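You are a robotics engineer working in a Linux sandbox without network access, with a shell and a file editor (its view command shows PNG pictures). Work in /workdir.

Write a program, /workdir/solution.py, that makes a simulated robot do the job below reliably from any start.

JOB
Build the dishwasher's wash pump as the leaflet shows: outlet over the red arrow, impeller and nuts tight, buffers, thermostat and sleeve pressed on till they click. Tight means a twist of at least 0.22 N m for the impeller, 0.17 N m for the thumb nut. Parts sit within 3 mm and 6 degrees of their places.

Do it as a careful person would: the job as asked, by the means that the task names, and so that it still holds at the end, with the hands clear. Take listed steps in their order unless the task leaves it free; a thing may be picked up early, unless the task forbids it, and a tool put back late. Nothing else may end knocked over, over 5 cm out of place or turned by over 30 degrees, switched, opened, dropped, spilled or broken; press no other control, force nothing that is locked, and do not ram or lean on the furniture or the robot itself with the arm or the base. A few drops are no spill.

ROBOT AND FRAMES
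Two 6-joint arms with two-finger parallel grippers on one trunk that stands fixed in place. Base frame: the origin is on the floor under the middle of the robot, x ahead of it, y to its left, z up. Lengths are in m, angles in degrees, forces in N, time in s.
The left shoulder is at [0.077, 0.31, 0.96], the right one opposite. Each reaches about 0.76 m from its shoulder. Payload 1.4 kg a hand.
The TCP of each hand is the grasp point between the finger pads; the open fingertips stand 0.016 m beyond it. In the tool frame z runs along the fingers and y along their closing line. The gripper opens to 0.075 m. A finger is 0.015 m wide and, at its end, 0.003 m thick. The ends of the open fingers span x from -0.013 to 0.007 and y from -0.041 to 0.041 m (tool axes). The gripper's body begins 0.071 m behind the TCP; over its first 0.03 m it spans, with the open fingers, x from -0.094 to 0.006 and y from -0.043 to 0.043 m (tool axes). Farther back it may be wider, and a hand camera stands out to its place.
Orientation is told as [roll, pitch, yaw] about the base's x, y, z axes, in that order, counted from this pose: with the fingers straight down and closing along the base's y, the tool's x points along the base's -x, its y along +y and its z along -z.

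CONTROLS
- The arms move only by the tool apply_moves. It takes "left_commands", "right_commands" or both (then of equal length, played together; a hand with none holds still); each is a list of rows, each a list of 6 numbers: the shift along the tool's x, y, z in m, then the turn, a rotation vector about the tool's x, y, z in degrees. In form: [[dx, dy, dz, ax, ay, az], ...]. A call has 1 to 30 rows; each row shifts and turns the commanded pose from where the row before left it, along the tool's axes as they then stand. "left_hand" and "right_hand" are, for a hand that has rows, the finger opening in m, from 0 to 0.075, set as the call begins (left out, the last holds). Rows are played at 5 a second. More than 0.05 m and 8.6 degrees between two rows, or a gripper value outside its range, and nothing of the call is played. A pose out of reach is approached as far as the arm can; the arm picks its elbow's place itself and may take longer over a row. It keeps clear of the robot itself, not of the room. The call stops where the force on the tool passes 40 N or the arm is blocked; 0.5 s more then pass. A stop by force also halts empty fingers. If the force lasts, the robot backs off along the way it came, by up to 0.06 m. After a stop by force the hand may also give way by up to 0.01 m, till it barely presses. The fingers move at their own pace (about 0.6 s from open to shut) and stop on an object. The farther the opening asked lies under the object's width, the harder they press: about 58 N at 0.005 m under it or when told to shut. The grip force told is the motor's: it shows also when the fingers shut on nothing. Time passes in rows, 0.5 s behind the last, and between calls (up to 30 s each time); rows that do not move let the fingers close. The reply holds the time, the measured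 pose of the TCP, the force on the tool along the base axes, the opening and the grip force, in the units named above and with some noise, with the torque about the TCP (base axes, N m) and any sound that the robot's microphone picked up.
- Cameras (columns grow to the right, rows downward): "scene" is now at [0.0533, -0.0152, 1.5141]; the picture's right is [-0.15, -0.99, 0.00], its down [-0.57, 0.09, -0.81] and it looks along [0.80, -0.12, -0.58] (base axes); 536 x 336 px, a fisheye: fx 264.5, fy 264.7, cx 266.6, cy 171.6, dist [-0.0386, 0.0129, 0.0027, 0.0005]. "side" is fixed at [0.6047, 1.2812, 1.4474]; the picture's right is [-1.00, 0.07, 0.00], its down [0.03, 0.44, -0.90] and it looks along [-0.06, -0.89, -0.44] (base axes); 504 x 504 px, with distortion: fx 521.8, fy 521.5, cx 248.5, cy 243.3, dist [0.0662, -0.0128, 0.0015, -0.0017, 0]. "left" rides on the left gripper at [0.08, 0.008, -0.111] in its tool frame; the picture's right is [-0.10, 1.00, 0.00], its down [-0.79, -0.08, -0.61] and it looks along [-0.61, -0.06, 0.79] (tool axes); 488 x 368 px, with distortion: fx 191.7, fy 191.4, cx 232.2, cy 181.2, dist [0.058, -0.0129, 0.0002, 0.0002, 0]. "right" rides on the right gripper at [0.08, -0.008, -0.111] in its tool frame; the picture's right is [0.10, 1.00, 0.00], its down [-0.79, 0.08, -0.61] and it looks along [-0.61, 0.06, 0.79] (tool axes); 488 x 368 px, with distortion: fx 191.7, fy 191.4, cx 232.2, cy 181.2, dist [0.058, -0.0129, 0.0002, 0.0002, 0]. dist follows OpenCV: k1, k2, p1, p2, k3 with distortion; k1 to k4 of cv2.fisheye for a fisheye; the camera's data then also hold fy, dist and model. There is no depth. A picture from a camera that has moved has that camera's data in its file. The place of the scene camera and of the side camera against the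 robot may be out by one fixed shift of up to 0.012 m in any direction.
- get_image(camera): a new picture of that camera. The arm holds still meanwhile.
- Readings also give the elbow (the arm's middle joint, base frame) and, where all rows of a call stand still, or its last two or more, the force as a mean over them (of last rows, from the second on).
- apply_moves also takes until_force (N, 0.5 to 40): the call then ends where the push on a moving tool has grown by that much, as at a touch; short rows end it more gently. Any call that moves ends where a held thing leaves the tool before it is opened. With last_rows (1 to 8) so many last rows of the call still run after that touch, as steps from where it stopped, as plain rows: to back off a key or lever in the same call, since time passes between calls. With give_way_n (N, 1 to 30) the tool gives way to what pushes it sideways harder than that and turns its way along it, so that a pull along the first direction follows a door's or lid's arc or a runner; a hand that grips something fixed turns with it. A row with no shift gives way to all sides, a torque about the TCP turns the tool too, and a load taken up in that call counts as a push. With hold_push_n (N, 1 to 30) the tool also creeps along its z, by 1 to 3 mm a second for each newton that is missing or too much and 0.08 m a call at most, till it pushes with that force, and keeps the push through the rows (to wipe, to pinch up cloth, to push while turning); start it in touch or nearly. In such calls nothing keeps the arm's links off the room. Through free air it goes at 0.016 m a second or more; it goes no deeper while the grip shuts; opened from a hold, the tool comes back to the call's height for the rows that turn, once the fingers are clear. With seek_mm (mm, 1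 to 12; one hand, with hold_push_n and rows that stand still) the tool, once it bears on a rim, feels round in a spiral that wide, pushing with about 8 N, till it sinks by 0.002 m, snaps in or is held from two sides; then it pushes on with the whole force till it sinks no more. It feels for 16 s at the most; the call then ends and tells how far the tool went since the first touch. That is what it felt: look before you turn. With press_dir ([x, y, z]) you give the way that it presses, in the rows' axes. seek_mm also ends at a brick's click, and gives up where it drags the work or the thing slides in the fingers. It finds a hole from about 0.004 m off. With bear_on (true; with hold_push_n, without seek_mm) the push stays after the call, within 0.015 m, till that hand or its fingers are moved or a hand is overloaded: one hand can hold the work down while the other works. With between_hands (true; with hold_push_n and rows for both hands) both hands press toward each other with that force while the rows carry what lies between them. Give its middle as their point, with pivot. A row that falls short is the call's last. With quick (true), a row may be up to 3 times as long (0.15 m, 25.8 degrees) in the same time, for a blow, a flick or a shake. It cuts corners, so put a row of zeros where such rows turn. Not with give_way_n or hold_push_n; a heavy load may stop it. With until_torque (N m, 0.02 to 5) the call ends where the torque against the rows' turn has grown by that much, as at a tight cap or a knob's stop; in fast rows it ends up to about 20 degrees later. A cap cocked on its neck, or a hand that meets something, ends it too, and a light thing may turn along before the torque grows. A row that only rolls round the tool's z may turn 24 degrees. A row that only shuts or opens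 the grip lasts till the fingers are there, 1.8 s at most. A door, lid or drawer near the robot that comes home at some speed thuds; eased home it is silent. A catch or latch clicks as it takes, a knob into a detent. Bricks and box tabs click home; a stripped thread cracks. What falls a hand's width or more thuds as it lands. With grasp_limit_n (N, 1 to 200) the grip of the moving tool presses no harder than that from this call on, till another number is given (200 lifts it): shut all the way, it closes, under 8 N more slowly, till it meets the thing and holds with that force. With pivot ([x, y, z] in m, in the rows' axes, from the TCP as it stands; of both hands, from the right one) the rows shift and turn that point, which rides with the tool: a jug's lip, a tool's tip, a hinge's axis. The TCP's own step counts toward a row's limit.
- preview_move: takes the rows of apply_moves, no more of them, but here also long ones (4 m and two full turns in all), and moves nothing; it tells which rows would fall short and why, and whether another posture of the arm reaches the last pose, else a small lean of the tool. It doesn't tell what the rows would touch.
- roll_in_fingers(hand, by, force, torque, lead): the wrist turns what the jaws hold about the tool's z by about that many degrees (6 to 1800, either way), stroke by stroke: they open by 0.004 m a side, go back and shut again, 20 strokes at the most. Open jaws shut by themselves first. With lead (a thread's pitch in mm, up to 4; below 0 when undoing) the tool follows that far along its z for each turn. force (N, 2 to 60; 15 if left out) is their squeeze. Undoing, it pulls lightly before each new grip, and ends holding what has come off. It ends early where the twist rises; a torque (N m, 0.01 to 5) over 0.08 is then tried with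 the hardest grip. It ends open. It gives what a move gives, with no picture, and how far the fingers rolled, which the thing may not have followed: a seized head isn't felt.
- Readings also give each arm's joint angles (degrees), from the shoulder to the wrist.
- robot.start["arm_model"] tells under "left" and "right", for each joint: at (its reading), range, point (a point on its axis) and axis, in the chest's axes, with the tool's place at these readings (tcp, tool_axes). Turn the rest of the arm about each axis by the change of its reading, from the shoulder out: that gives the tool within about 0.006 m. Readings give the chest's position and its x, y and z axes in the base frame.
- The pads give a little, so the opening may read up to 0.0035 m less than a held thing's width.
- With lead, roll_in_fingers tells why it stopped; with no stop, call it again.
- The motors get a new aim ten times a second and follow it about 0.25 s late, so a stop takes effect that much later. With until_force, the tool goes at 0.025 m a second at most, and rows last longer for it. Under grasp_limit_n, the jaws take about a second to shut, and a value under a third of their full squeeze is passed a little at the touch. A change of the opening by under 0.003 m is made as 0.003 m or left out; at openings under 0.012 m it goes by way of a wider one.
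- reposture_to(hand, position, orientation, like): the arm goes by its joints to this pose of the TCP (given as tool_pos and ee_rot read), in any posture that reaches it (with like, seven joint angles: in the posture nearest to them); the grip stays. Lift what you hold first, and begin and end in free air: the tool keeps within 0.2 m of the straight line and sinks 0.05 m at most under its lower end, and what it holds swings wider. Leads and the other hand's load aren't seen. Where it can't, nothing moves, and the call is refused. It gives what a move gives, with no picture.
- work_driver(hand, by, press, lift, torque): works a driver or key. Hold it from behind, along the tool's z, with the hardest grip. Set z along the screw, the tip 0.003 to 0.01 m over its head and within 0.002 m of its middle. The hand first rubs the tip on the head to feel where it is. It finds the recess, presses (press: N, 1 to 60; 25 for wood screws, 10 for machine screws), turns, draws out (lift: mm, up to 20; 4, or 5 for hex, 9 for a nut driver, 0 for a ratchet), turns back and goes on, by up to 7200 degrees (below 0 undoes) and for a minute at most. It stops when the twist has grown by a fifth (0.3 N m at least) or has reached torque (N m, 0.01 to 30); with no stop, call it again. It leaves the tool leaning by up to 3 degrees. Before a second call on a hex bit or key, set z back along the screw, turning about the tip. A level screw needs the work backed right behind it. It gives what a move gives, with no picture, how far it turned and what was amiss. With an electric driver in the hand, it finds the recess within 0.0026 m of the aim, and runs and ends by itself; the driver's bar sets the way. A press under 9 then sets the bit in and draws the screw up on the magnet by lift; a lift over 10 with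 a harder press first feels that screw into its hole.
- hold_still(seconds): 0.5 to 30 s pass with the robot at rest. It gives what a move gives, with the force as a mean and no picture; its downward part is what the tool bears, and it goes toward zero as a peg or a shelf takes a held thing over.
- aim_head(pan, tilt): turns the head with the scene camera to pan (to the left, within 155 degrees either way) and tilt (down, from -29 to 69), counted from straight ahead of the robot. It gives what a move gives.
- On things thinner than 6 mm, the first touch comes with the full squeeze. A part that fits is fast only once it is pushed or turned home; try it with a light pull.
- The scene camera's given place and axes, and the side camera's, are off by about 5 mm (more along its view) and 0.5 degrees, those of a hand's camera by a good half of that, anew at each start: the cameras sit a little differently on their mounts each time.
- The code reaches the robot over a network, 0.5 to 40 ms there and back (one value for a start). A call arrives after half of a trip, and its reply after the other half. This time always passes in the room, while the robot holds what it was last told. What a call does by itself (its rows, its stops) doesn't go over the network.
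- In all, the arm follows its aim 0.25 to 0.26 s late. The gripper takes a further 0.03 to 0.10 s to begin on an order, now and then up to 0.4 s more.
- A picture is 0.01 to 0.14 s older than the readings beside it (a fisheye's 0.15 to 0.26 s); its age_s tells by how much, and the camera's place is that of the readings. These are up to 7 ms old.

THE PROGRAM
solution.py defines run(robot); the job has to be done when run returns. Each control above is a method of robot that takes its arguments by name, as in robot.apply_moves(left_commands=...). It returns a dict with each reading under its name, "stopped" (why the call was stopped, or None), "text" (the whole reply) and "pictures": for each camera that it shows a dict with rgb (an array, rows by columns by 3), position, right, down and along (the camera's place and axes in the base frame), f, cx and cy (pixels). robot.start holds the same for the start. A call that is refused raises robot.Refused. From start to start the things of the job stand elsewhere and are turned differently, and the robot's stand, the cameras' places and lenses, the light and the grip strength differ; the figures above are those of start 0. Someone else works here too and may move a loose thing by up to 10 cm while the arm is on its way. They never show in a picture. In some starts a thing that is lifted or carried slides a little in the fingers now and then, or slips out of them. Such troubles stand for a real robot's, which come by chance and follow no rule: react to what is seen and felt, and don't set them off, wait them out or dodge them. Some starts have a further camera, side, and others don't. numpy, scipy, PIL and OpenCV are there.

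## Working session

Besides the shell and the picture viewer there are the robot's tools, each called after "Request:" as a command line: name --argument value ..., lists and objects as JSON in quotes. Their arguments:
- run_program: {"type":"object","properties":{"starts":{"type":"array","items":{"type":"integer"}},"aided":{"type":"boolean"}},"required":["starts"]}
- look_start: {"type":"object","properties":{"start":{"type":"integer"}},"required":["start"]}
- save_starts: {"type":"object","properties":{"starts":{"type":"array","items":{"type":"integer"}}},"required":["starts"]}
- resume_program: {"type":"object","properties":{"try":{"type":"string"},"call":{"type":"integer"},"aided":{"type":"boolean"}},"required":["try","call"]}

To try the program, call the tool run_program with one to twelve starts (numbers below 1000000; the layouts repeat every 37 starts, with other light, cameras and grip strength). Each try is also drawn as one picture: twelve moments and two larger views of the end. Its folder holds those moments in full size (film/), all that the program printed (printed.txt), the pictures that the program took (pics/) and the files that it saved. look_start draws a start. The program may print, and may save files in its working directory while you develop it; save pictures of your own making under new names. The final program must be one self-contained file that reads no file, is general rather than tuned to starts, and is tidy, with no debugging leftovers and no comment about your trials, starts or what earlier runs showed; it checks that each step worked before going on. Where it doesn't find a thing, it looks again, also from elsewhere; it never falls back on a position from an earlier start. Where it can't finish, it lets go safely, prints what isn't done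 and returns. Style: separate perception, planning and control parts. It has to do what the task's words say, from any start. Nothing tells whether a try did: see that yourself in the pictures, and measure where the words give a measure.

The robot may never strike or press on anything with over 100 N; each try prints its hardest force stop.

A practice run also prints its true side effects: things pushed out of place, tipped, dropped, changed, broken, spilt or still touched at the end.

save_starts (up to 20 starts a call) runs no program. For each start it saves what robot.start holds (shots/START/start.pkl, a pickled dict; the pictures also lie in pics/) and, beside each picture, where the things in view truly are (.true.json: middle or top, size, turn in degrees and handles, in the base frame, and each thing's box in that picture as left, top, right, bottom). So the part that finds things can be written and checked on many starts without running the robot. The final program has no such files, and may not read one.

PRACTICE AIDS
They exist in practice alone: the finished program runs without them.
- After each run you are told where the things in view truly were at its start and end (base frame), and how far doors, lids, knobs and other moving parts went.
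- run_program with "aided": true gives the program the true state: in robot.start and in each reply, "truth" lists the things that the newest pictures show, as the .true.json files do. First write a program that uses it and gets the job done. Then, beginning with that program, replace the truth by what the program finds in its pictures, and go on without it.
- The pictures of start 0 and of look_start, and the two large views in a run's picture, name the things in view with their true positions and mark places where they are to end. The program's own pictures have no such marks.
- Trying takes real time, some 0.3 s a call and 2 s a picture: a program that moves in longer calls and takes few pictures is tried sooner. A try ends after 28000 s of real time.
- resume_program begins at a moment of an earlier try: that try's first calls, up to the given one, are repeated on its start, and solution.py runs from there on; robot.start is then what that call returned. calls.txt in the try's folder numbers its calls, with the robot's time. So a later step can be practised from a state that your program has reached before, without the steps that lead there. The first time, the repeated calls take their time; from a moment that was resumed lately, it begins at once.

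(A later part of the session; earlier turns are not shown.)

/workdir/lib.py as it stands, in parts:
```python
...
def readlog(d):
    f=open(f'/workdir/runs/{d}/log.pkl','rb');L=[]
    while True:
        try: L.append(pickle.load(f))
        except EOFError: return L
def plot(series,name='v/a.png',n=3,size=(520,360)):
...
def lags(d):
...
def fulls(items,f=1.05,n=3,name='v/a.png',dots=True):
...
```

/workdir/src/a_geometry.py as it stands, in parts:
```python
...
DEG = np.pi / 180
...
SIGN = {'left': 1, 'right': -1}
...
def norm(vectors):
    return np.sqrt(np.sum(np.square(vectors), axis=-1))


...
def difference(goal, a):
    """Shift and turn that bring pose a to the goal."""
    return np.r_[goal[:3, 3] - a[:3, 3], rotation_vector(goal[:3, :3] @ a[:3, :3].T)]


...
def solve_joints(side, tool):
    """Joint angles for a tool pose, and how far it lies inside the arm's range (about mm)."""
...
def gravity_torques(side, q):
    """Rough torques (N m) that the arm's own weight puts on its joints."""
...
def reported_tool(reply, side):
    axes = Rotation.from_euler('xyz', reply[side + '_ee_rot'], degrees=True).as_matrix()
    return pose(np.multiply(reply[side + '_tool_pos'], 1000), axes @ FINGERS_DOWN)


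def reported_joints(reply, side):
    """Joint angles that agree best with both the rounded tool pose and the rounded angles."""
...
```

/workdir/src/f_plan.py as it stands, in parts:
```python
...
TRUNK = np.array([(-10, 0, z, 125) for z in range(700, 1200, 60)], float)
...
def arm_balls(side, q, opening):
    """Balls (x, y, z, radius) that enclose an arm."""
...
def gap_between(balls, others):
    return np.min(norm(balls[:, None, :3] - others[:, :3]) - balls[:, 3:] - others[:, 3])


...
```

View /workdir/v/a.png

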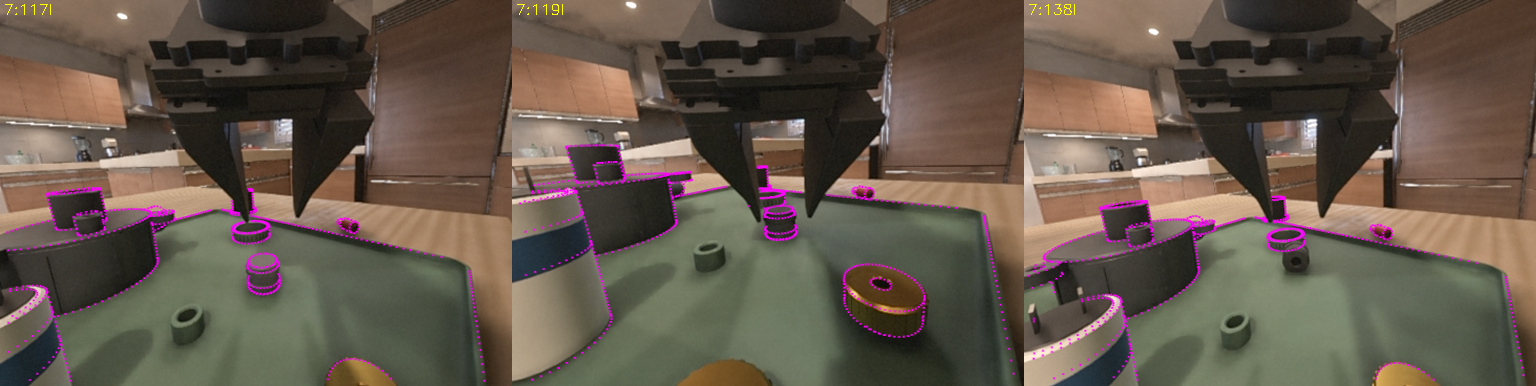

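```bash
cd /workdir; export OMP_NUM_THREADS=1 OPENBLAS_NUM_THREADS=1; python -c "
from lib import *
for n,h,cmd,r in lags('015_start7'):
    if 113<n<128 and h=='left':
        a,m=solve_joints(h,cmd);q=reported_joints(r,h)
        print(n,'aim',a/DEG,'lag',(a-q)/DEG,round(m),difference(cmd,reported_tool(r,h))[:3], r['left_torque'], round(gap_between(arm_balls(h,q,30)[:13],TRUNK)))
import collections
rows=[]
for d in ['015_start2','015_start9','015_start7','015_start15']:
  for n,h,cmd,r in lags(d):
    a,m=solve_joints(h,cmd);q=reported_joints(r,h)
    if norm(r[h+'_ft_force'])<6: rows.append(np.r_[gravity_torques(h,q),(a-q)/DEG])
R=np.array(rows)
plot([('q%d lag vs torque'%(k+1),[(R[:,k],np.clip(R[:,6+k],-5,5))]) for k in (1,2,3)])
"
```

```text
116 aim [-53.22  62.12 -34.73 -72.23   6.03   1.96] lag [ 0.38 -3.32  6.17 -3.8   0.42 -0.6 ] 24 [0.95 8.59 3.82] [0.01, -0.03, 0.05] 65
118 aim [-52.79  62.98 -31.25 -76.96   6.87   1.65] lag [ 0.49 -4.01  5.53 -4.28  0.74 -0.72] 29 [ 6.27  5.19 16.93] [0.03, 0.04, 0.02] 67
120 aim [-52.79  63.86 -33.66 -74.74   8.08   3.94] lag [ 0.31 -3.21  4.44 -3.47  1.19  0.03] 26 [ 5.48  4.17 13.64] [-0.05, -0.02, -0.04] 68
121 aim [-52.79  63.92 -34.21 -74.04   8.08   4.72] lag [ 0.32 -3.11  3.87 -2.76  1.    0.04] 25 [ 5.04  3.86 14.63] [-0.01, -0.03, -0.01] 68
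122 aim [-52.79  63.66 -33.97 -74.26   8.08   5.16] lag [ 0.28 -3.43  4.21 -3.17  1.09  0.15] 25 [ 5.33  3.13 16.79] [-0.01, -0.03, -0.01] 68
123 aim [-52.79  68.32 -35.87 -73.79   8.08   5.16] lag [ 0.38 -0.89  3.22 -2.98  0.8  -0.22] 22 [ 3.83  5.96 -4.28] [-0.01, 0.01, 0.0] 69
124 aim [-52.79  66.25 -35.87 -72.73   8.08   4.47] lag [ 0.31 -2.89  3.73 -3.43  0.85 -0.75] 22 [ 6.97  1.54 14.64] [-0.09, -0.02, 0.01] 69
125 aim [-52.79  66.44 -35.87 -72.2    8.08   5.95] lag [ 0.3  -2.67  4.73 -3.69  0.89  0.05] 22 [3.85 4.64 6.43] [0.08, 0.02, -0.02] 69
126 aim [-52.79  66.44 -35.87 -71.25   8.08   6.15] lag [ 0.32 -2.71  4.34 -2.78  0.86  0.18] 22 [3.07 5.66 7.28] [-0.04, -0.02, -0.04] 69
127 aim [-52.79  66.44 -35.87 -71.25   8.08   6.15] lag [ 0.34 -2.68  4.43 -3.27  0.93  0.16] 22 [4.17 4.96 7.48] [-0.02, -0.01, 0.0] 69
```

View /workdir/v/a.png

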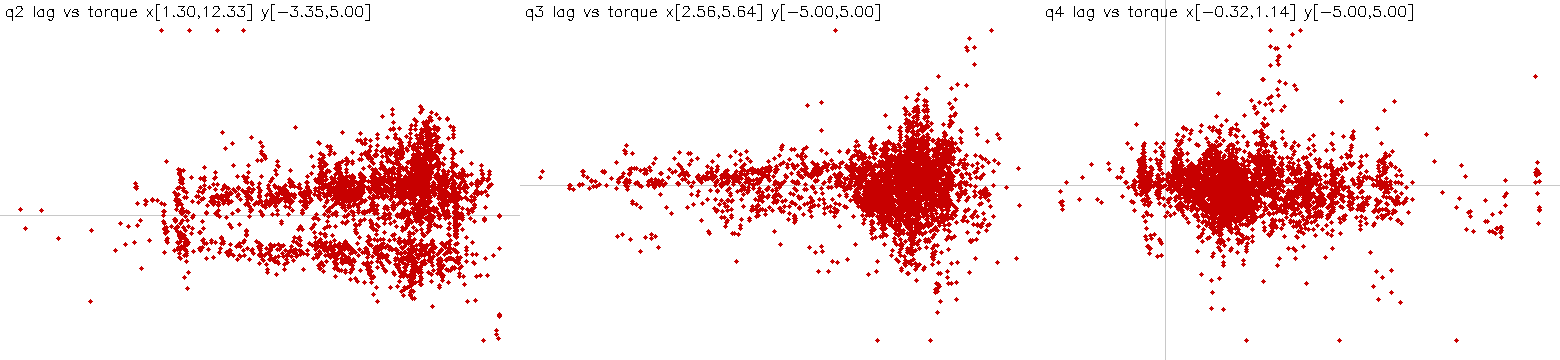

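```bash
cd /workdir; export OMP_NUM_THREADS=1 OPENBLAS_NUM_THREADS=1; python -c "
from lib import *
for n,h,cmd,r in lags('015_start7'):
    if (n<117 and n>50 or 127<n<146) and h=='left':
        a,m=solve_joints(h,cmd);q=reported_joints(r,h)
        print(n,'q',(q/DEG).round(),'lag',((a-q)/DEG).round(1),round(m),difference(cmd,reported_tool(r,h))[:3].round(), r['left_ft_force'],r['left_tool_pos'])
L=readlog('015_start7');print(L[115][2]['text'][-700:])
"; sed -n 112,122p runs/015_start7/calls.txt | cut -c1-200
```

```text
54 q [-69. -11.  60. -74.  53.  56.] lag [-1.4 -2.3  2.7 -1.4  2.4  1.6] 21 [-3.  5.  2.] [1.2, -2.5, 0.3] [0.25, 0.1145, 0.8801]
116 q [-54.  65. -41. -68.   6.   3.] lag [ 0.4 -3.3  6.2 -3.8  0.4 -0.6] 24 [1. 9. 4.] [-3.5, 3.7, -0.5] [0.4528, -0.2086, 0.8194]
129 q [-53.  69. -40. -68.   7.   6.] lag [ 0.1 -0.   0.  -0.  -0.1 -0. ] 16 [0. 0. 0.] [0.2, -0.4, -0.2] [0.449, -0.1928, 0.7751]
130 q [-53.  69. -40. -68.   7.   6.] lag [ 0.1 -0.   0.   0.  -0.  -0. ] 16 [0. 0. 0.] [0.4, 0.1, 0.1] [0.449, -0.1928, 0.775]
131 q [-53.  63. -44. -60.   7.   6.] lag [ 0.2 -1.1 -1.   0.8  0.  -0.6] 9 [ 4. -1. 16.] [-0.1, -0.4, -0.1] [0.4529, -0.1933, 0.8457]
132 q [ 48.  -1.  13. -29.  -2. -17.] lag [ 0.3 -0.3  0.3  0.4 -0.4 -0.2] 25 [-2. -2. -0.] [2.2, 1.2, 0.8] [0.2524, 0.5256, 0.9902]
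136 q [-53.  59. -37. -68.   7.   2.] lag [-0.1  0.6  0.2 -1.2 -0.   0.1] 21 [-0. -2. -6.] [-4.4, 6.4, 0.3] [0.4561, -0.2021, 0.8614]
137 q [-53.  61. -34. -73.   7.   2.] lag [-0.1  0.6  1.4 -0.9  0.   0.1] 28 [ -3.   3. -14.] [-2.1, 2.4, 1.8] [0.4531, -0.1993, 0.8282]
140 q [ 18.  36. -25. -12.   1. -10.] lag [ 0.2 -0.2 -1.4  1.3 -0.4 -0.1] 8 [0. 0. 8.] [1.4, -0.4, 0.3] [0.427, 0.4333, 0.9454]
144 q [ 11.  49. -34. -33.  -3. -18.] lag [-0.3  1.5 -1.8  0.2 -0.4 -0.4] 22 [ 6. -2. -4.] [-3.0, -0.4, -0.2] [0.5553, 0.4049, 0.8871]
t_force: [-0.6, -1.8, 0.3]
left_torque: [0.06, 0.0, 0.0]
left_grip_width: 0.0174
left_finger_force: 0.1
left_joint angles: [69.2, -11.1, 0.0, 150.2, 15.5, 143.1, 56.0]
left_elbow: [0.0491, 0.329, 1.219]
right_tool_pos: [0.2622, -0.5453, 1.0047]
right_ee_rot: [-4.5, -21.8, -30.3]
right_ft_force: [-1.8, 1.3, -2.5]
right_torque: [-0.05, -0.04, 0.05]
right_grip_width: 0.0316
right_finger_force: 0.1
right_joint angles: [-49.5, -1.1, 0.0, 100.4, 58.6, 87.3, -17.8]
right_elbow: [0.07, -0.3111, 1.2238]
right joints allow a turn about the tool's z of: [140.0, -100.0]
chest position: [-0.0001, -0.0001, 0.9601]
chest axes: [[1.0, 0.0, 0.0], [0.0, 1.0, 0.0], [0.0, 0.0, 1.0]]
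head pan, tilt: [-0.1, 61.9]
112 122.6 s apply_moves
113 122.7 s get_image
114 122.9 s get_image
115 128.5 s apply_moves
116 131.7 s apply_moves
117 131.7 s get_image
118 133.1 s apply_moves
119 133.1 s get_image
120 134.1 s apply_moves
121 134.9 s apply_moves
122 135.6 s apply_moves
```

```bash
cd /workdir; export OMP_NUM_THREADS=1 OPENBLAS_NUM_THREADS=1; python -c "
from lib import *
L=readlog('015_start15')
for n in list(range(755,775)):
    nm,kw,r=L[n]
    print(n,nm,[(t['centre'],t['yaw'],t['foot_top_z']) for t in r.get('truth') or [] if t['name']=='thumb nut' and t['centre'][2]>.85])
"; for s in 2 7 9; do grep -B3 -E "RESULT (nut|impeller)" runs/015_start$s/notes.txt | grep -c tighten; grep -E " (turn|tighten) |RESULT (nut|imp)" runs/015_start$s/notes.txt | awk '{l[NR]=$0} /RESULT/{for(i=NR-9;i<NR;i++)print l[i]; print "--"}' | sed -E 's/^ *[0-9]+ +[0-9.]+ //; s/tq \[[^,]*, [^,]*, /tq /; s/\] lag.* w / w /; s/TRUE.* yaw ([-0-9.]*) tilt.*/yaw \1/' | paste -sd' ' | sed 's/-- /\n/g' | sed -E 's/ w [0-9.]+ [0-9.]+//g; s/ h [-0-9.]+//g; s/\.00//g; s/tighten/T/g; s/turn/t/g'; done
```

```text
755 apply_moves [([0.517, -0.048, 0.866], 33.0, [0.859, 0.873])]
756 apply_moves [([0.517, -0.048, 0.866], 33.0, [0.859, 0.873])]
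757 apply_moves [([0.517, -0.048, 0.866], 33.0, [0.859, 0.873])]
758 apply_moves [([0.517, -0.048, 0.866], -98.0, [0.859, 0.873])]
759 get_image [([0.517, -0.048, 0.866], -98.0, [0.859, 0.873])]
760 apply_moves [([0.517, -0.048, 0.866], -98.0, [0.859, 0.873])]
761 apply_moves [([0.517, -0.048, 0.866], -98.0, [0.859, 0.873])]
762 apply_moves [([0.517, -0.048, 0.866], 133.0, [0.859, 0.873])]
763 apply_moves [([0.517, -0.048, 0.866], 133.0, [0.859, 0.873])]
764 apply_moves [([0.517, -0.048, 0.866], 133.0, [0.859, 0.873])]
765 apply_moves [([0.517, -0.048, 0.865], 33.0, [0.858, 0.873])]
766 reposture_to [([0.517, -0.048, 0.865], 33.0, [0.858, 0.873])]
767 apply_moves [([0.517, -0.048, 0.865], 33.0, [0.858, 0.873])]
768 apply_moves [([0.517, -0.048, 0.865], 33.0, [0.858, 0.873])]
769 aim_head [([0.517, -0.048, 0.865], 33.0, [0.858, 0.873])]
770 hold_still [([0.517, -0.048, 0.865], 33.0, [0.858, 0.873])]
771 get_image [([0.517, -0.048, 0.865], 33.0, [0.858, 0.873])]
772 apply_moves [([0.517, -0.048, 0.865], 33.0, [0.858, 0.873])]
773 get_image [([0.517, -0.048, 0.865], 33.0, [0.858, 0.873])]
774 apply_moves [([0.517, -0.048, 0.865], 33.0, [0.858, 0.873])]
0
 t 120 tq 0.0 yaw 259.0 t 300 tq -0.01 yaw 80.0 t 480 tq 0.04 yaw 260.0 t 660 tq 0.03 yaw 80.0 t 840 tq 0.09 yaw 260.0 t 1020 tq 0.04 yaw 81.0 t 1200 tq 0.54 yaw -23.0 T 1215 tq 0.72 yaw -23.0 
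t 2030 tq 0.05 yaw 226.0 t 2200 tq 0.1 yaw 57.0 t 2370 tq 0.11 yaw 247.0 t 2540 tq 0.38 yaw 99.0 T 2555 tq 0.29 yaw 96.0 T 2570 tq 0.45 yaw 87.0 T 2585 tq 0.22 yaw 85.0 T 2600 tq 0.37 yaw 81.0 T 2615 tq 0.4 yaw 76.0 
T 2170 tq 0.31 yaw 89.0 T 2185 tq 0.33 yaw 74.0 T 2200 tq 0.21 yaw 74.0 T 2215 tq 0.56 yaw 74.0 T 2230 tq 0.2 yaw 74.0 T 2245 tq 0.55 yaw 74.0 T 2260 tq 0.19 yaw 74.0 T 2275 tq 0.59 yaw 74.0 T 2290 tq 0.16 yaw 74.0 
t 1230 tq 0.03 yaw 99.0 t 1410 tq 0.02 yaw -80.0 t 1590 tq 0.06 yaw 105.0 t 1770 tq 0.05 yaw -68.0 t 1950 tq 0.08 yaw 115.0 t 2130 tq 0.23 yaw -51.0 T 2145 tq 0.31 yaw -63.0 T 2160 tq 0.44 yaw -76.0 T 2175 tq 0.48 yaw -87.0 --
1
 t 90 tq 0.03 yaw 221.0 t 270 tq 0.02 yaw 41.0 t 450 tq 0.05 yaw 221.0 t 630 tq 0.07 yaw 42.0 t 810 tq 0.05 yaw 222.0 t 990 tq -0.02 yaw 41.0 t 1170 tq 0.46 yaw -84.0 T 1185 tq 0.61 yaw -84.0 
t 1360 tq 0.08 yaw 166.0 t 1540 tq 0.06 yaw -14.0 t 1720 tq 0.07 yaw 166.0 t 1900 tq 0.0 yaw -14.0 t 2080 tq 0.07 yaw 166.0 t 2260 tq 0.06 yaw -14.0 t 2440 tq 0.25 yaw 170.0 T 2455 tq 0.33 yaw 158.0 T 2470 tq 0.35 yaw 145.0 
t 2070 tq 0.2 yaw 120.0 T 2085 tq 0.15 yaw 106.0 T 2100 tq 0.23 yaw 91.0 T 2115 tq 0.24 yaw 77.0 T 2130 tq 0.28 yaw 62.0 T 2145 tq 0.24 yaw 47.0 T 2160 tq 0.28 yaw 33.0 T 2175 tq 0.37 yaw 29.0 T 2190 tq 0.35 yaw 29.0 
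t 1180 tq 0.02 yaw 13.0 t 1360 tq 0.07 yaw 194.0 t 1540 tq 0.05 yaw 14.0 t 1720 tq 0.08 yaw 194.0 t 1900 tq 0.05 yaw 14.0 t 2080 tq 0.08 yaw 193.0 t 2260 tq 0.32 yaw 105.0 T 2275 tq 0.33 yaw 105.0 T 2290 tq 0.43 yaw 104.0 --
0
 t 130 tq 0.11 yaw 247.0 t 310 tq 0.05 yaw 68.0 t 490 tq 0.1 yaw 249.0 t 670 tq 0.1 yaw 70.0 t 850 tq 0.11 yaw 251.0 t 1030 tq 0.07 yaw 71.0 t 1210 tq 0.61 yaw -93.0 T 1225 tq 1.0 yaw -94.0 
t 2350 tq 0.14 yaw 214.0 t 2490 tq 0.21 yaw 87.0 T 2505 tq 0.18 yaw 74.0 T 2520 tq 0.24 yaw 59.0 T 2535 tq 0.26 yaw 44.0 T 2550 tq 0.26 yaw 30.0 T 2565 tq 0.29 yaw 15.0 T 2580 tq 0.35 yaw 1.0 T 2595 tq 0.36 yaw -11.0 
T 2140 tq 0.27 yaw 210.0 T 2155 tq 0.31 yaw 195.0 T 2170 tq 0.28 yaw 180.0 T 2180 tq 0.3 yaw 171.0 T 2195 tq 0.3 yaw 165.0 T 2210 tq 0.64 yaw 156.0 T 2225 tq 0.3 yaw 156.0 T 2240 tq 0.68 yaw 156.0 T 2255 tq 0.34 yaw 156.0 
t 860 tq 0.02 yaw -72.0 t 1040 tq -0.03 yaw 107.0 t 1220 tq 0.1 yaw -73.0 t 1400 tq -0.03 yaw 107.0 t 1580 tq -0.03 yaw -73.0 t 1760 tq -0.03 yaw 107.0 t 1940 tq 0.06 yaw -73.0 t 2120 tq 0.45 yaw 111.0 T 2135 tq 0.45 yaw 101.0 --
```

```bash
cd /workdir; awk '$1>=240 && $1<=262' runs/015_start7/notes.txt | cut -c1-170 | head -24; echo; awk '$1>=915 && $1<=1100' runs/015_start9/notes.txt | grep -v creep | cut -c1-120 | awk 'NR<48 || /look|THREAD|TROUB|refit/' | head -80
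```

```text
 240  299.3 look right {capacitor:0.21}
 242  301.1 look left {capacitor:0.39}
 243  301.1 look right {capacitor:0.27}
 243  301.1 RESULT capacitor merit 0.39 [ 0.51 -0.09  0.56] [0.41 1.82 0.01] z 8.86 TRUE [40.8 82.2] z 9..69 yaw 15.0 tilt 0 myaw -84.0
 243  301.1 STEP 3 slinger 439.25 43.72
 243  301.1 plan slinger left 18.69 motor lean 15.00
 245  305.8 look left {slinger:0.61}
 247  307.1 look left {slinger:0.58}
 248  308.2 creep [ 1.33 -0.17 -4.22] dq [ 0.    0.67  0.   -0.7   0.    1.27] miss [ 0.01  0.03 -0.    0.28 -0.16 -0.11] [-0.75 -1.22 -0.3 ]
 249  308.9 creep [0.81 1.12 0.27] dq [ 0.   0.   0.  -0.3  0.  -0.3] miss [-0.01  0.16 -0.02 -0.01 -0.12 -0.09] [ 0.02 -0.5  -1.11]
 250  309.6 creep [-0.09  0.57  1.1 ] dq [ 0.    0.    0.   -0.08  0.   -0.58] miss [ 0.03 -0.    0.22 -0.58  0.04  0.28] [ 0.67  0.83 -1.69]
 252  311.3 creep [-1.18 -1.4   0.38] dq [0.   0.   0.   0.4  0.   0.21] miss [ 0.01  0.09 -0.02 -0.09 -0.   -0.03] [ 0.11  0.2  -1.05]
 253  312.1 creep [-0.17 -0.39  1.02] dq [0.   0.   0.   0.08 0.   0.2 ] miss [-0.01 -0.    0.04 -0.14  0.05 -0.19] [ 0.07  0.42 -1.14]
 254  313.0 cut stopped in row 1 (left hand): the force on the tool passed its limit at 40 N (the readings are from after the stop); the commanded pose is now the measure
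 255  313.7 TROUBLE stopped in row 1 (left hand): the force on the tool passed its limit at 40 N (the readings are from after the stop); the commanded pose is now the mea
 260  322.3 plan slinger left 18.69 motor lean 15.00
 262  325.2 look left {slinger:0.54}

 915  984.2 look left {gasket:0.62}
 915  984.2 RESULT gasket merit 0.63 [-1.56  0.18  2.32] [1.   1.82 0.  ] z 69.38 TRUE [-1.2 -0.8] z 67..72 yaw -34.0 ti
 915  984.2 STEP 9 heater tube 2207.42 102.08
 915  984.2 plan heater tube left 17.59 seal plate lean 15.00
 917  988.2 look left {heater tube:0.61}
 919  989.2 look left {heater tube:0.55}
 923  991.8 look left {heater tube:0.55}
 928  996.0 at grip heater tube [-0.25  0.15  0.56] [-0.16 -0.35  1.86]
 929  997.1 gripped heater tube 71.30 28.20
 931  998.2 look left {heater tube:0.62}
 931  998.2 in hand [-0.1   0.09 -1.2 ] [-0.44 -0.92 -1.92]
 933 1004.3 refit nut 0.41 0.49 [ 0.59 -0.84 -0.01  0.03  0.   -5.36]
 933 1004.3 look left {heater tube:0.62 motor:-1.00}
 934 1004.3 look right {heater tube:0.49 motor:-1.00}
 934 1004.3 brought [1.39 0.31 3.51] [-0.34 -0.41  0.  ] ['0.62', '0.49'] []
 935 1005.8 steer 46.49 h 48.62 [ 0.13 -0.21] [-0.41 -0.14  0.  ] [ 5.9 -3.6  0.8]
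 936 1006.7 steer 34.62 h 36.92 [-0.49 -0.52] [-0.41  0.15  0.  ] [ 5.3 -2.1  0.3]
 937 1007.7 steer 22.92 h 23.03 [0.62 0.39] [-0.12  0.2  -0.  ] [ 1.4  0.2 -0.4]
 938 1008.6 steer 17.50 h 17.72 [-0.64 -0.78] [-0.06  0.5  -0.  ] [ 3.5 -4.   0. ]
 939 1008.6 look left {heater tube:0.63}
 940 1008.6 look right {heater tube:0.47}
 941 1010.1 steer 14.50 h 14.70 [0.23 0.16] [-0.08  0.2  -0.  ] [ 3.5 -3.1 -0.4]
 942 1010.1 look left {heater tube:0.63}
 943 1010.1 look right {heater tube:0.42}
 944 1011.6 steer 11.70 h 14.40 [-1.28  1.02] [ 0.05  0.44 -0.  ] [ 2.1 -1.4  0.5]
 945 1012.5 steer 11.70 h 11.75 [0.15 0.23] [-0.08  0.26 -0.  ] [ 6.1 -4.3 -0.6]
 946 1013.4 steer 9.25 h 11.16 [-0.19 -0.55] [-0.1   0.25 -0.  ] [ 4.5 -3.5  1.2]
 947 1014.4 steer 6.75 h 11.07 [-0.07 -0.35] [ 0.02  0.41 -0.  ] [ 1.5 -1.2  2.1]
 948 1015.7 wiggle 0 h 10.77 at [0.13 0.24] for [0.96 0.  ] pull 1.20 [-4.25  2.31  2.4 ]
 949 1017.0 wiggle 1 h 9.26 at [-2.54  0.52] for [-0.87  0.52] pull 1.46 [ 5.8  -4.14  7.25]
 950 1018.3 wiggle 2 h 10.57 at [0.67 0.72] for [ 0.5  -0.95] pull 0.98 [-6.04  3.01  1.99]
 951 1019.6 wiggle 3 h 7.53 at [-4.39  4.56] for [0.06 1.13] pull 1.15 [ 3.75 -3.25  5.16]
 952 1020.6 steer 5.03 h 7.51 [ 3.63 -3.29] [-0.47 -0.92  0.  ] [ 1.7 -1.2  5.7]
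 953 1021.5 steer 2.53 h 7.21 [ 3.42 -3.53] [-0.39 -0.91  0.  ] [-1.8  0.8  6.3]
 954 1022.8 wiggle 0 h 6.89 at [0.08 1.95] for [0.96 0.  ] pull 1.20 [-4.12  2.6   3.32]
 955 1024.1 wiggle 1 h 6.67 at [-1.28  0.32] for [-0.87  0.52] pull 1.77 [ 5.65 -1.77  7.08]
 956 1025.5 wiggle 2 h 6.94 at [-0.14  1.25] for [ 0.5  -0.95] pull 1.65 [-6.08  4.64  2.61]
 957 1026.8 wiggle 3 h 6.58 at [-0.    1.65] for [0.06 1.13] pull 2.19 [ 3.18 -2.15  5.92]
 958 1028.1 wiggle 4 h 6.11 at [-1.2   0.15] for [-0.67 -0.98] pull 2.29 [-0.7   3.22  3.51]
 959 1029.4 wiggle 5 h 6.22 at [0.75 3.37] for [1.13 0.52] pull 2.58 [-5.35  1.05  2.75]
 960 1030.8 wiggle 6 h 6.19 at [-1.58 -0.2 ] for [-1.3   0.14] pull 2.56 [2.67 0.68 6.28]
 961 1032.1 wiggle 7 h 6.67 at [0.92 2.29] for [ 1.08 -0.82] pull 2.43 [-5.49  2.96  2.88]
 962 1033.4 wiggle 8 h 5.91 at [-2.15  0.31] for [-0.53  1.32] pull 2.69 [ 3.33 -0.16  4.78]
 963 1034.7 wiggle 9 h 6.28 at [-0.13  0.49] for [-0.24 -1.45] pull 2.11 [-3.84  2.68  3.04]
 964 1036.1 wiggle 10 h 5.63 at [0.66 3.6 ] for [0.99 1.17] pull 2.49 [ 1.2  -4.1   5.34]
 965 1037.4 wiggle 11 h 6.22 at [-1.74 -0.46] for [-1.51 -0.51] pull 2.19 [0.79 2.34 3.01]
 968 1040.2 steer 17.50 h 19.60 [-1.99  1.32] [0.32 0.35 0.  ] [ 3.5 -1.6 -0.3]
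 970 1041.1 look left {heater tube:0.65}
 971 1041.1 look right {heater tube:0.48}
 974 1043.4 look left {heater tube:0.65}
 975 1043.4 refit heater tube 0.38 0.50 [-0.51 -0.01 -0.1  -0.2   0.67 -0.15]
 975 1043.4 look right {heater tube:0.50}
 997 1067.6 look left {heater tube:0.67}
 998 1067.6 look right {heater tube:0.45}
1002 1070.6 look left {heater tube:0.63}
1003 1070.6 look right {heater tube:0.45}
1030 1101.0 look left {heater tube:0.62}
1031 1101.0 look right {heater tube:0.48}
1033 1102.3 look left {heater tube:0.63}
1034 1102.3 look right {heater tube:0.45}
1058 1130.5 TROUBLE the heater tube does not go on
1059 1130.5 look left {heater tube:0.64}
1062 1136.2 look left {heater tube:0.59}
1070 1143.0 look left {heater tube:0.69}
1076 1154.1 look left {heater tube:0.70}
1078 1155.4 look left {heater tube:0.65}
1082 1157.7 look left {heater tube:0.65}
1091 1165.1 look left {heater tube:0.64}
1093 1170.8 look left {heater tube:0.56 motor:-1.00}
1094 1170.8 look right {heater tube:0.44 motor:-1.00}
1100 1175.9 look left {heater tube:0.60}
```

```bash
cd /workdir; export OMP_NUM_THREADS=1 OPENBLAS_NUM_THREADS=1; python -c "
from lib import *
L=readlog('015_start7')
for n in range(250,258):
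    nm,kw,r=L[n]
    if nm=='get_image': continue
    print(n,nm,np.array(kw.get('left_commands',[])).round(4).tolist(),r['left_tool_pos'],r['left_ee_rot'],r['left_ft_force'],r['left_grip_width'],r['left_joint angles'])
print(L[254][2]['stopped'])
L=readlog('015_start15')
for n in range(616,626):
    nm,kw,r=L[n]
    if nm=='get_image': continue
    print(n,nm,r['right_tool_pos'],r['right_ft_force'],r['left_tool_pos'],r['left_ft_force'])
fulls([('015_start7',[247,262]),('015_start15',[612,614,615,616,617,618])])
"; awk '$1>=610 && $1<=626' runs/015_start15/notes.txt | cut -c1-170
```

```text
250 apply_moves [[-0.0003, 0.0005, 0.0001, -0.0057, -0.0822, 0.6074]] [0.3531, 0.5913, 0.77] [2.0, -17.5, 40.3] [-1.1, -0.6, 1.1] 0.023 [-44.1, 38.3, 0.0, 103.4, 20.7, 90.8, -3.6]
251 apply_moves [[0.0036, -0.0003, 0.0053, 0.0101, 0.1358, 0.0015], [0.0012, -0.0001, 0.0025, 0.0001, 0.0011, 0.0]] [0.3535, 0.5918, 0.7627] [2.0, -17.9, 40.3] [0.8, -0.4, 1.1] 0.023 [-44.1, 39.1, 0.0, 104.1, 18.9, 90.8, -3.6]
252 apply_moves [[0.0023, -0.0011, -0.0004, 0.0347, 0.5441, -1.1627]] [0.3525, 0.5907, 0.762] [1.9, -17.5, 40.5] [1.8, 0.7, 0.0] 0.023 [-44.1, 39.2, 0.0, 104.1, 19.2, 90.8, -3.4]
253 apply_moves [[-0.0, -0.0001, 0.0, -0.0004, -0.0076, -0.1707]] [0.3524, 0.5907, 0.7619] [1.9, -17.5, 40.5] [-0.1, 0.4, 1.7] 0.023 [-44.1, 39.2, 0.0, 104.1, 19.1, 90.9, -3.4]
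254 apply_moves [[-0.0084, 0.0004, -0.0094, -0.0792, -1.5955, -0.1304]] [0.3532, 0.5903, 0.7638] [1.9, -17.7, 40.9] [0.8, -0.2, -0.1] 0.0199 [-44.0, 38.9, 0.0, 104.0, 19.3, 90.9, -2.9]
255 reposture_to [] [0.3533, 0.5902, 0.7637] [1.9, -17.7, 40.9] [0.0, -0.4, 0.6] 0.023 [-44.0, 38.9, 0.0, 104.0, 19.3, 90.9, -2.9]
256 apply_moves [[-0.0113, 0.0009, -0.0172, -0.0633, -1.2318, -0.0201], [-0.0068, 0.0007, -0.0215, -0.0001, -0.0017, -0.0], [-0.0062, 0.0006, -0.0198, -0.0001, -0.0015, -0.0], [-0.0017, 0.0002, -0.0053, -0.0, -0.0004, -0.0]] [0.3538, 0.5892, 0.8242] [1.9, -17.7, 40.9] [-0.3, 0.1, -1.8] 0.023 [-43.9, 31.6, 0.0, 100.3, 30.4, 91.0, -2.9]
257 apply_moves [[0.0082, 0.0023, -0.0083, 0.4555, 1.0979, 0.7588], [0.0043, 0.004, -0.0408, 0.548, 0.1659, 2.2585], [0.0089, 0.0026, -0.0401, 0.5566, 0.1317, 2.2552], [0.0131, 0.0007, -0.039, 0.5631, 0.0971, 2.252], [0.0171, -0.0016, -0.0373, 0.5675, 0.0621, 2.2489], [0.0099, -0.0019, -0.0178, 0.2847, 0.0178, 1.1233], [0.0027, -0.0006, -0.0047, 0.0702, -0.0158, 0.3004], [0.0, 0.0, 0.0, 0.0, 0.0, 0.0], [0.0, 0.0, 0.0, 0.0, 0.0, 0.0], [0.0, 0.0, 0.0, 0.0, 0.0, 0.0], [0.0, 0.0, 0.0, 0.0, 0.0, 0.0], [0.0, 0.0, 0.0, 0.0, 0.0, 0.0], [0.0, 0.0, 0.0, 0.0, 0.0, 0.0], [0.0, 0.0, 0.0, 0.0, 0.0, 0.0], [0.0, 0.0, 0.0, 0.0, 0.0, 0.0], [0.0, 0.0, 0.0, 0.0, 0.0, 0.0], [0.0, 0.0, 0.0, 0.0, 0.0, 0.0], [0.0, 0.0, 0.0, 0.0, 0.0, 0.0], [0.0, 0.0, 0.0, 0.0, 0.0, 0.0], [0.0, 0.0, 0.0, 0.0, 0.0, 0.0], [0.0, 0.0, 0.0, 0.0, 0.0, 0.0], [0.0, 0.0, 0.0, 0.0, 0.0, 0.0], [0.0, 0.0, 0.0, 0.0, 0.0, 0.0]] [0.2647, 0.5261, 0.9921] [2.7, -16.8, 29.2] [2.9, 0.5, 0.8] 0.023 [-46.8, 0.8, 0.0, 100.6, 61.8, 87.6, -16.8]
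stopped in row 1 (left hand): the force on the tool passed its limit at 40 N (the readings are from after the stop); the commanded pose is now the measured one
616 apply_moves [0.6347, -0.3249, 0.8362] [4.9, 0.3, 1.3] [0.4626, -0.0286, 0.9067] [-4.4, 3.0, -1.1]
618 apply_moves [0.6317, -0.3225, 0.835] [-2.6, 0.1, 0.1] [0.4627, -0.0286, 0.9067] [-2.2, 1.7, 0.0]
619 apply_moves [0.6335, -0.3231, 0.8355] [3.3, 0.2, 0.7] [0.4626, -0.0286, 0.9066] [-4.4, 2.8, -1.6]
620 apply_moves [0.6347, -0.3228, 0.8194] [0.9, -0.3, 2.0] [0.4627, -0.0286, 0.9066] [-2.6, 1.7, 1.0]
621 apply_moves [0.6348, -0.323, 0.8196] [-1.3, -0.1, -0.2] [0.4627, -0.0286, 0.9066] [-2.4, 2.3, 0.0]
622 apply_moves [0.6347, -0.323, 0.8195] [-0.9, 0.3, 0.9] [0.4627, -0.0283, 0.9064] [-2.2, 1.7, -0.4]
623 apply_moves [0.6347, -0.323, 0.8194] [-1.0, 0.3, 0.3] [0.4627, -0.0283, 0.9064] [-2.0, 1.4, -0.3]
624 apply_moves [0.6334, -0.3228, 0.8689] [-4.3, 0.6, -1.7] [0.4627, -0.0283, 0.9064] [-2.4, 1.1, -0.2]
625 apply_moves [0.2302, -0.5234, 0.9927] [2.4, -1.8, 1.6] [0.262, 0.5004, 0.9874] [2.7, 0.3, 0.9]
 610  645.1 look right {guide ring:0.34}
 612  646.8 look left {guide ring:0.58}
 613  646.8 look right {guide ring:0.34}
 613  646.8 RESULT guide ring merit 0.58 [ 0.22  0.11 -0.62] [ 0.24 -0.6  -0.  ] z 89.07 TRUE [-1.  -0.2] z 89..109 yaw -17.0 tilt 0 myaw -99.0
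 613  646.8 STEP 11 housing 1380.48 75.52
 613  646.8 plan housing right 13.60 motor lean 29.00
 615  653.2 turns housing [ 0.48 -0.31 -0.33] [ 0.69 -0.3  -0.39]
 615  653.2 look right {housing:0.42}
 617  654.4 turns housing [ 0.29 -0.33 -0.55] [ 1.09 -0.4  -0.7 ]
 617  654.4 look right {housing:0.41}
 618  655.4 creep [-1.48  1.74 -0.28] dq [0.   0.   0.   0.35 0.64 0.41] miss [0.06 0.01 0.04 0.35 0.05 0.05] [-1.71  0.71 -1.12]
 619  656.1 creep [ 1.41 -0.29  1.02] dq [ 0.    0.    0.   -0.33  0.    0.34] miss [-0.07  0.01 -0.01 -0.11  0.14 -0.03] [ 0.51 -0.19 -0.45]
 621  658.2 creep [-1.63 -0.22 -4.12] dq [0.   0.4  0.   0.13 0.   0.31] miss [-0.02 -0.4  -0.04 -0.1   0.   -0.3 ] [1.74 0.03 4.34]
 622  659.1 creep [-1.74 -0.03 -4.34] dq [0.   0.42 0.   0.14 0.   0.08] miss [ 0.   -0.41  0.   -0.11 -0.   -0.08] [1.6  0.02 4.23]
 623  660.0 creep [-1.61 -0.02 -4.23] dq [0.   0.41 0.   0.11 0.   0.07] miss [ 0.   -0.4   0.   -0.12 -0.   -0.07] [1.6  0.02 4.13]
 623  660.0 at grip housing [-1.6  -0.02 -4.13] [-0.21  0.79 -0.67]
 623  660.0 TROUBLE the fingers came down on something
```

View /workdir/v/a.png

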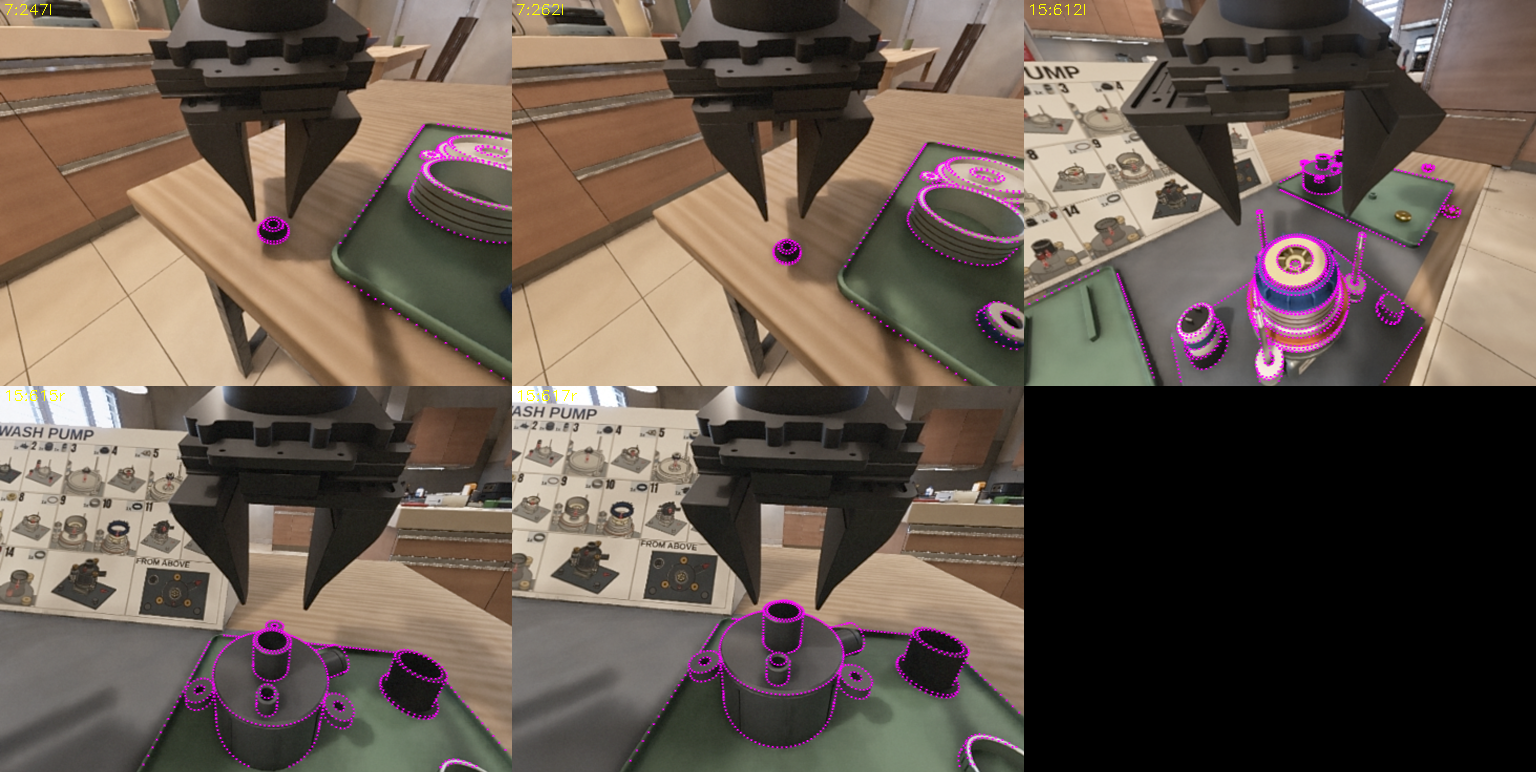

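```bash
cd /workdir; for r in runs/0*; do echo -n "${r#runs/} $(stat -c %y $r/solution.py | cut -c12-19) $(stat -c %y $r/calls.txt | cut -c12-19) "; tail -1 $r/calls.txt | cut -d' ' -f1-2 | tr '\n' ' '; [ -f $r/notes.txt ] && grep END $r/notes.txt | tail -1 | cut -c1-50 | tr '\n' ' '; echo; done; nproc; ps aux --sort=-%cpu | head -5
```

```text
003_start1 17:22:29 00:00:00 2 0.9 
004_start1 17:23:20 00:00:00 44 28.9 
005_start1 17:33:49 00:00:00 198 151.3 
006_start1 18:31:13 00:00:00 114 114.5 
007_start2 20:36:08 00:00:00 28 28.6 
007_start3 20:36:07 00:00:00 23 21.9 
008_start11 20:37:42 00:00:00 117 113.2 
008_start15 20:37:43 00:00:00 119 115.8 
008_start20 20:38:19 00:00:00 12 10.7 
008_start22 20:38:20 00:00:00 116 112.0 
008_start29 20:38:17 00:00:00 118 115.9 
008_start31 20:37:41 00:00:00 115 110.5 
008_start33 20:37:43 00:00:00 12 11.0 
008_start8 20:38:16 00:00:00 117 115.0 
009_start15 22:02:25 00:00:00 29 45.0   29   45.0 END 74.18 
009_start2 22:02:25 00:00:00 52 79.6   52   79.6 END 142.02 
009_start29 22:02:24 00:00:00 30 54.9   30   54.9 END 87.44 
009_start3 22:02:24 00:00:00 43 67.2   43   67.2 END 104.53 
010_start15 22:08:18 00:00:00 496 488.1  496  488.1 END 1177.49 
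010_start2 22:08:17 00:00:00 155 159.8  155  159.8 END 262.33 
010_start29 22:08:17 00:00:00 260 249.6  260  249.6 END 541.87 
010_start3 22:08:17 00:00:00 27 37.2   27   37.2 END 65.62 
011_start15 22:44:24 00:00:00 171 196.0  171  196.0 END 454.39 
011_start21 22:44:23 00:00:00 205 361.7  205  361.6 END 657.87 
011_start3 22:44:58 00:00:00 164 231.9  164  231.9 END 409.78 
011_start4 22:44:25 00:00:00 239 358.0  239  358.0 END 711.69 
011_start7 22:44:25 00:00:00 296 311.4  296  311.4 END 624.35 
012_start15 23:21:11 00:00:00 639 786.5  639  786.5 END 1591.34 90.91 
012_start2 23:21:10 00:00:00 916 1209.1  916 1209.1 END 1946.44 180.39 
012_start3 23:21:11 00:00:00 653 760.3  653  760.3 END 1219.65 80.19 
012_start7 23:21:11 00:00:00 314 343.1  314  343.1 END 724.69 49.37 
013_start15 23:58:37 00:00:00 64 72.7   64   72.7 END 107.89 11.63 
013_start4 23:58:36 00:00:00 89 128.5   89  128.5 END 167.28 24.75 
013_start9 23:58:37 00:00:00 118 134.1  118  134.1 END 253.71 19.45 
014_start15 00:09:53 00:00:00 351 409.8  351  409.8 END 763.88 50.61 
014_start2 00:09:53 00:00:00 811 986.5  811  986.5 END 2830.84 86.48 
014_start3 00:09:53 00:00:00 459 613.5  459  613.5 END 1369.10 61.03 
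014_start7 00:10:22 00:00:00 397 470.4  397  470.4 END 777.98 71.82 
014_start9 00:09:53 00:00:00 549 619.2  549  619.2 END 1063.05 123.72 
015_start15 01:10:29 00:00:00 1639 1902.7 1639 1902.7 END 7393.24 153.08 
015_start2 01:10:30 00:00:00 1137 1315.0 1137 1315.0 END 4505.94 134.94 
015_start22 01:11:00 00:00:00 1348 1900.5 1348 1900.5 END 3681.22 549.56 
015_start7 01:10:30 00:00:00 1224 1480.2 1224 1480.2 END 4308.14 148.09 
015_start9 01:10:30 00:00:00 1662 1900.2 1662 1900.2 END 5708.01 167.70 
2
USER       PID %CPU %MEM    VSZ   RSS TTY      STAT START   TIME COMMAND
agent     8794  6.5  0.0   6072  3532 ?        S    03:49   0:00 bash /dev/fd/3
root         1  0.2  0.3  67044 14300 ?        S<Ll Dec30   1:55 /process_api --firecracker-init --addr 0.0.0.0:2024 --max-ws-buffer-size 32768 --block-local-connections --log-vsock-port 5002 --control-vsock-port 5001 --listen-vsock-port 2024 --tcp-readiness-only --auth-required
root      7398  0.1  0.0      0     0 ?        I    03:13   0:03 [kdamond.0]
```

```bash
cd /workdir; export OMP_NUM_THREADS=1 OPENBLAS_NUM_THREADS=1; cat > dr.py <<'E'
from lib import *
for d,n0,name in [('012_start15',59,'slinger ring'),('012_start2',91,'slinger ring'),('012_start7',107,'pump housing'),('014_start7',93,'housing gasket'),('014_start9',207,'housing gasket'),('015_start9',1190,'pump housing'),('015_start15',1353,'thumb nut'),('015_start15',1403,'thumb nut'),('015_start22',1013,'thumb nut'),('015_start22',1069,'thumb nut'),('015_start22',1092,'thumb nut'),('014_start9',110,'slinger ring')]:
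    L=readlog(d);print('==',d,n0,name,L[n0][2]['stopped'] and L[n0][2]['stopped'][:32], L[n0][2].get('heard'));last=None
    for n in list(range(n0-3,min(n0+14,len(L)))):
        nm,kw,r=L[n];T=[(t['centre'],t['tilt']) for t in r.get('truth') or [] if t['name']==name]
        if nm=='apply_moves' and n<=n0: print('  ',n,r['clock'],[(h[0],r[h+'_tool_pos'],r[h+'_grip_width'],len(kw[h+'_commands'])) for h in SIGN if h+'_commands' in kw])
        if T and T!=last and n>=n0-1: print('     ',n,T);last=T
    del L
E
python dr.py | cut -c1-170
```

```text
== 012_start15 59 slinger ring None None
   56 70.8 [('l', [0.4428, 0.2992, 0.7573], 0.0224, 2)]
   57 72.0 [('l', [0.4443, 0.299, 0.7584], 0.0129, 2)]
   58 73.1 [('l', [0.4479, 0.2989, 0.7972], 0.0129, 3)]
== 012_start2 91 slinger ring None None
   88 106.3 [('l', [0.3418, 0.3474, 0.7604], 0.0215, 1)]
   89 107.3 [('l', [0.3435, 0.3476, 0.7611], 0.0137, 2)]
   90 108.4 [('l', [0.3434, 0.3476, 0.7968], 0.0137, 3)]
== 012_start7 107 pump housing stopped in row 7 (right hand): t thud
   104 122.0 [('r', [0.5836, -0.1133, 0.8344], 0.0291, 2)]
   105 123.2 [('r', [0.5812, -0.1155, 0.8609], 0.0291, 3)]
   107 126.1 [('l', [0.3026, 0.4596, 0.988], 0.0389, 23), ('r', [0.5749, -0.1028, 0.9602], 0.0, 23)]
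== 014_start7 93 housing gasket stopped in row 3 (left hand): th None
   90 111.5 [('l', [0.5666, 0.3574, 0.7708], 0.0168, 2)]
   91 112.2 [('l', [0.5684, 0.3576, 0.7718], 0.0168, 1)]
   92 114.5 [('l', [0.5635, 0.3594, 0.7715], 0.0045, 2)]
   93 115.8 [('l', [0.5634, 0.3595, 0.8048], 0.0, 3)]
== 014_start9 207 housing gasket stopped in row 6 (left hand): th None
   204 234.5 [('l', [0.6339, 0.3168, 0.7724], 0.0043, 2)]
   205 235.6 [('l', [0.6333, 0.3183, 0.8115], 0.0043, 3)]
   207 238.8 [('l', [0.623, 0.3149, 0.9117], 0.0, 18), ('r', [0.4072, -0.0264, 0.9452], 0.0749, 18)]
== 015_start9 1190 pump housing stopped in row 3 (right hand): t None
   1187 1250.0 [('r', [0.6283, -0.1749, 0.8175], 0.0413, 1)]
   1188 1250.8 [('r', [0.6319, -0.174, 0.8184], 0.0413, 1)]
   1189 1252.1 [('r', [0.632, -0.1737, 0.8186], 0.0286, 2)]
      1189 [([0.648, -0.179, 0.781], 0)]
   1190 1254.3 [('r', [0.6322, -0.1733, 0.8514], 0.0, 3)]
      1190 [([0.635, -0.181, 0.781], 0)]
== 015_start15 1353 thumb nut stopped in row 6 (right hand): t thud
   1350 1456.1 [('r', [0.3838, -0.2114, 0.7594], 0.0232, 2)]
   1351 1457.2 [('r', [0.3844, -0.2111, 0.7949], 0.0232, 3)]
      1352 [([0.445, -0.3, 0.751], 0), ([0.391, -0.21, 0.782], 0), ([0.517, -0.048, 0.865], 0)]
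   1353 1459.7 [('l', [0.3866, 0.4448, 0.9933], 0.0749, 17), ('r', [0.4011, -0.1976, 0.8742], 0.0, 17)]
      1353 [([0.445, -0.3, 0.751], 0), ([0.447, -0.191, 0.747], 180), ([0.517, -0.048, 0.865], 0)]
== 015_start15 1403 thumb nut stopped in row 3 (right hand): t None
   1400 1517.8 [('r', [0.4632, -0.1928, 0.7693], 0.0361, 2)]
   1401 1518.7 [('r', [0.4621, -0.1917, 0.7593], 0.0361, 2)]
   1402 1520.2 [('r', [0.4618, -0.192, 0.7588], 0.0228, 2)]
      1402 [([0.445, -0.3, 0.751], 0), ([0.473, -0.188, 0.747], 180), ([0.517, -0.048, 0.865], 0)]
   1403 1521.4 [('r', [0.4621, -0.1913, 0.7928], 0.0, 3)]
      1403 [([0.445, -0.3, 0.751], 0), ([0.467, -0.201, 0.747], 180), ([0.517, -0.048, 0.865], 0)]
== 015_start22 1013 thumb nut stopped in row 13 (left hand): t None
   1010 1122.2 [('l', [0.3535, -0.1446, 0.769], 0.0235, 2)]
   1011 1123.4 [('l', [0.3505, -0.1387, 0.7857], 0.0232, 3)]
      1012 [([0.392, -0.094, 0.764], 3), ([0.391, -0.154, 0.764], 3), ([0.351, -0.146, 0.768], 10)]
   1013 1128.3 [('l', [0.4662, 0.0907, 0.9066], 0.0, 13)]
      1013 [([0.482, 0.04, 0.763], 3), ([0.549, 0.257, 0.753], 89), ([0.418, -0.076, 0.761], 13)]
      1014 [([0.482, 0.04, 0.763], 3), ([0.542, 0.253, 0.753], 90), ([0.418, -0.076, 0.761], 13)]
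== 015_start22 1069 thumb nut stopped in row 5 (left hand): th None
   1066 1238.3 [('l', [0.4262, -0.0843, 0.7727], 0.0223, 2)]
   1067 1239.5 [('l', [0.4265, -0.0838, 0.791], 0.0209, 3)]
      1068 [([0.469, 0.04, 0.766], 4), ([0.542, 0.253, 0.753], 90), ([0.416, -0.08, 0.775], 11)]
   1069 1242.7 [('l', [0.4047, -0.0571, 0.8882], 0.0, 14)]
      1069 [([0.465, 0.04, 0.763], 3), ([0.542, 0.253, 0.753], 90), ([0.403, -0.076, 0.761], 13)]
== 015_start22 1092 thumb nut stopped in row 15 (left hand): t None
   1089 1273.3 [('l', [0.409, -0.0768, 0.7697], 0.0235, 2)]
   1090 1274.4 [('l', [0.4088, -0.076, 0.7835], 0.0235, 3)]
      1091 [([0.465, 0.041, 0.764], 3), ([0.542, 0.253, 0.753], 90), ([0.403, -0.075, 0.772], 11)]
   1092 1279.1 [('l', [0.4656, 0.0857, 0.906], 0.0, 18), ('r', [0.568, -0.159, 0.992], 0.075, 18)]
      1092 [([0.494, 0.079, 0.77], 6), ([0.499, 0.228, 0.753], 90), ([0.543, -0.041, 0.762], 10)]
      1093 [([0.494, 0.08, 0.77], 6), ([0.493, 0.224, 0.753], 90), ([0.543, -0.041, 0.762], 10)]
      1094 [([0.495, 0.08, 0.769], 6), ([0.493, 0.224, 0.753], 90), ([0.543, -0.041, 0.762], 10)]
      1095 [([0.496, 0.08, 0.769], 6), ([0.493, 0.224, 0.753], 90), ([0.547, -0.033, 0.762], 48)]
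== 014_start9 110 slinger ring stopped in row 4 (left hand): th None
   107 128.9 [('l', [0.4659, 0.0282, 0.8575], 0.0139, 2)]
   108 130.2 [('l', [0.4668, 0.0295, 0.8562], 0.0139, 4)]
   109 131.5 [('l', [0.465, 0.0268, 0.8563], 0.0139, 4)]
   110 133.3 [('l', [0.4654, 0.0264, 0.8572], 0.0139, 4)]
```

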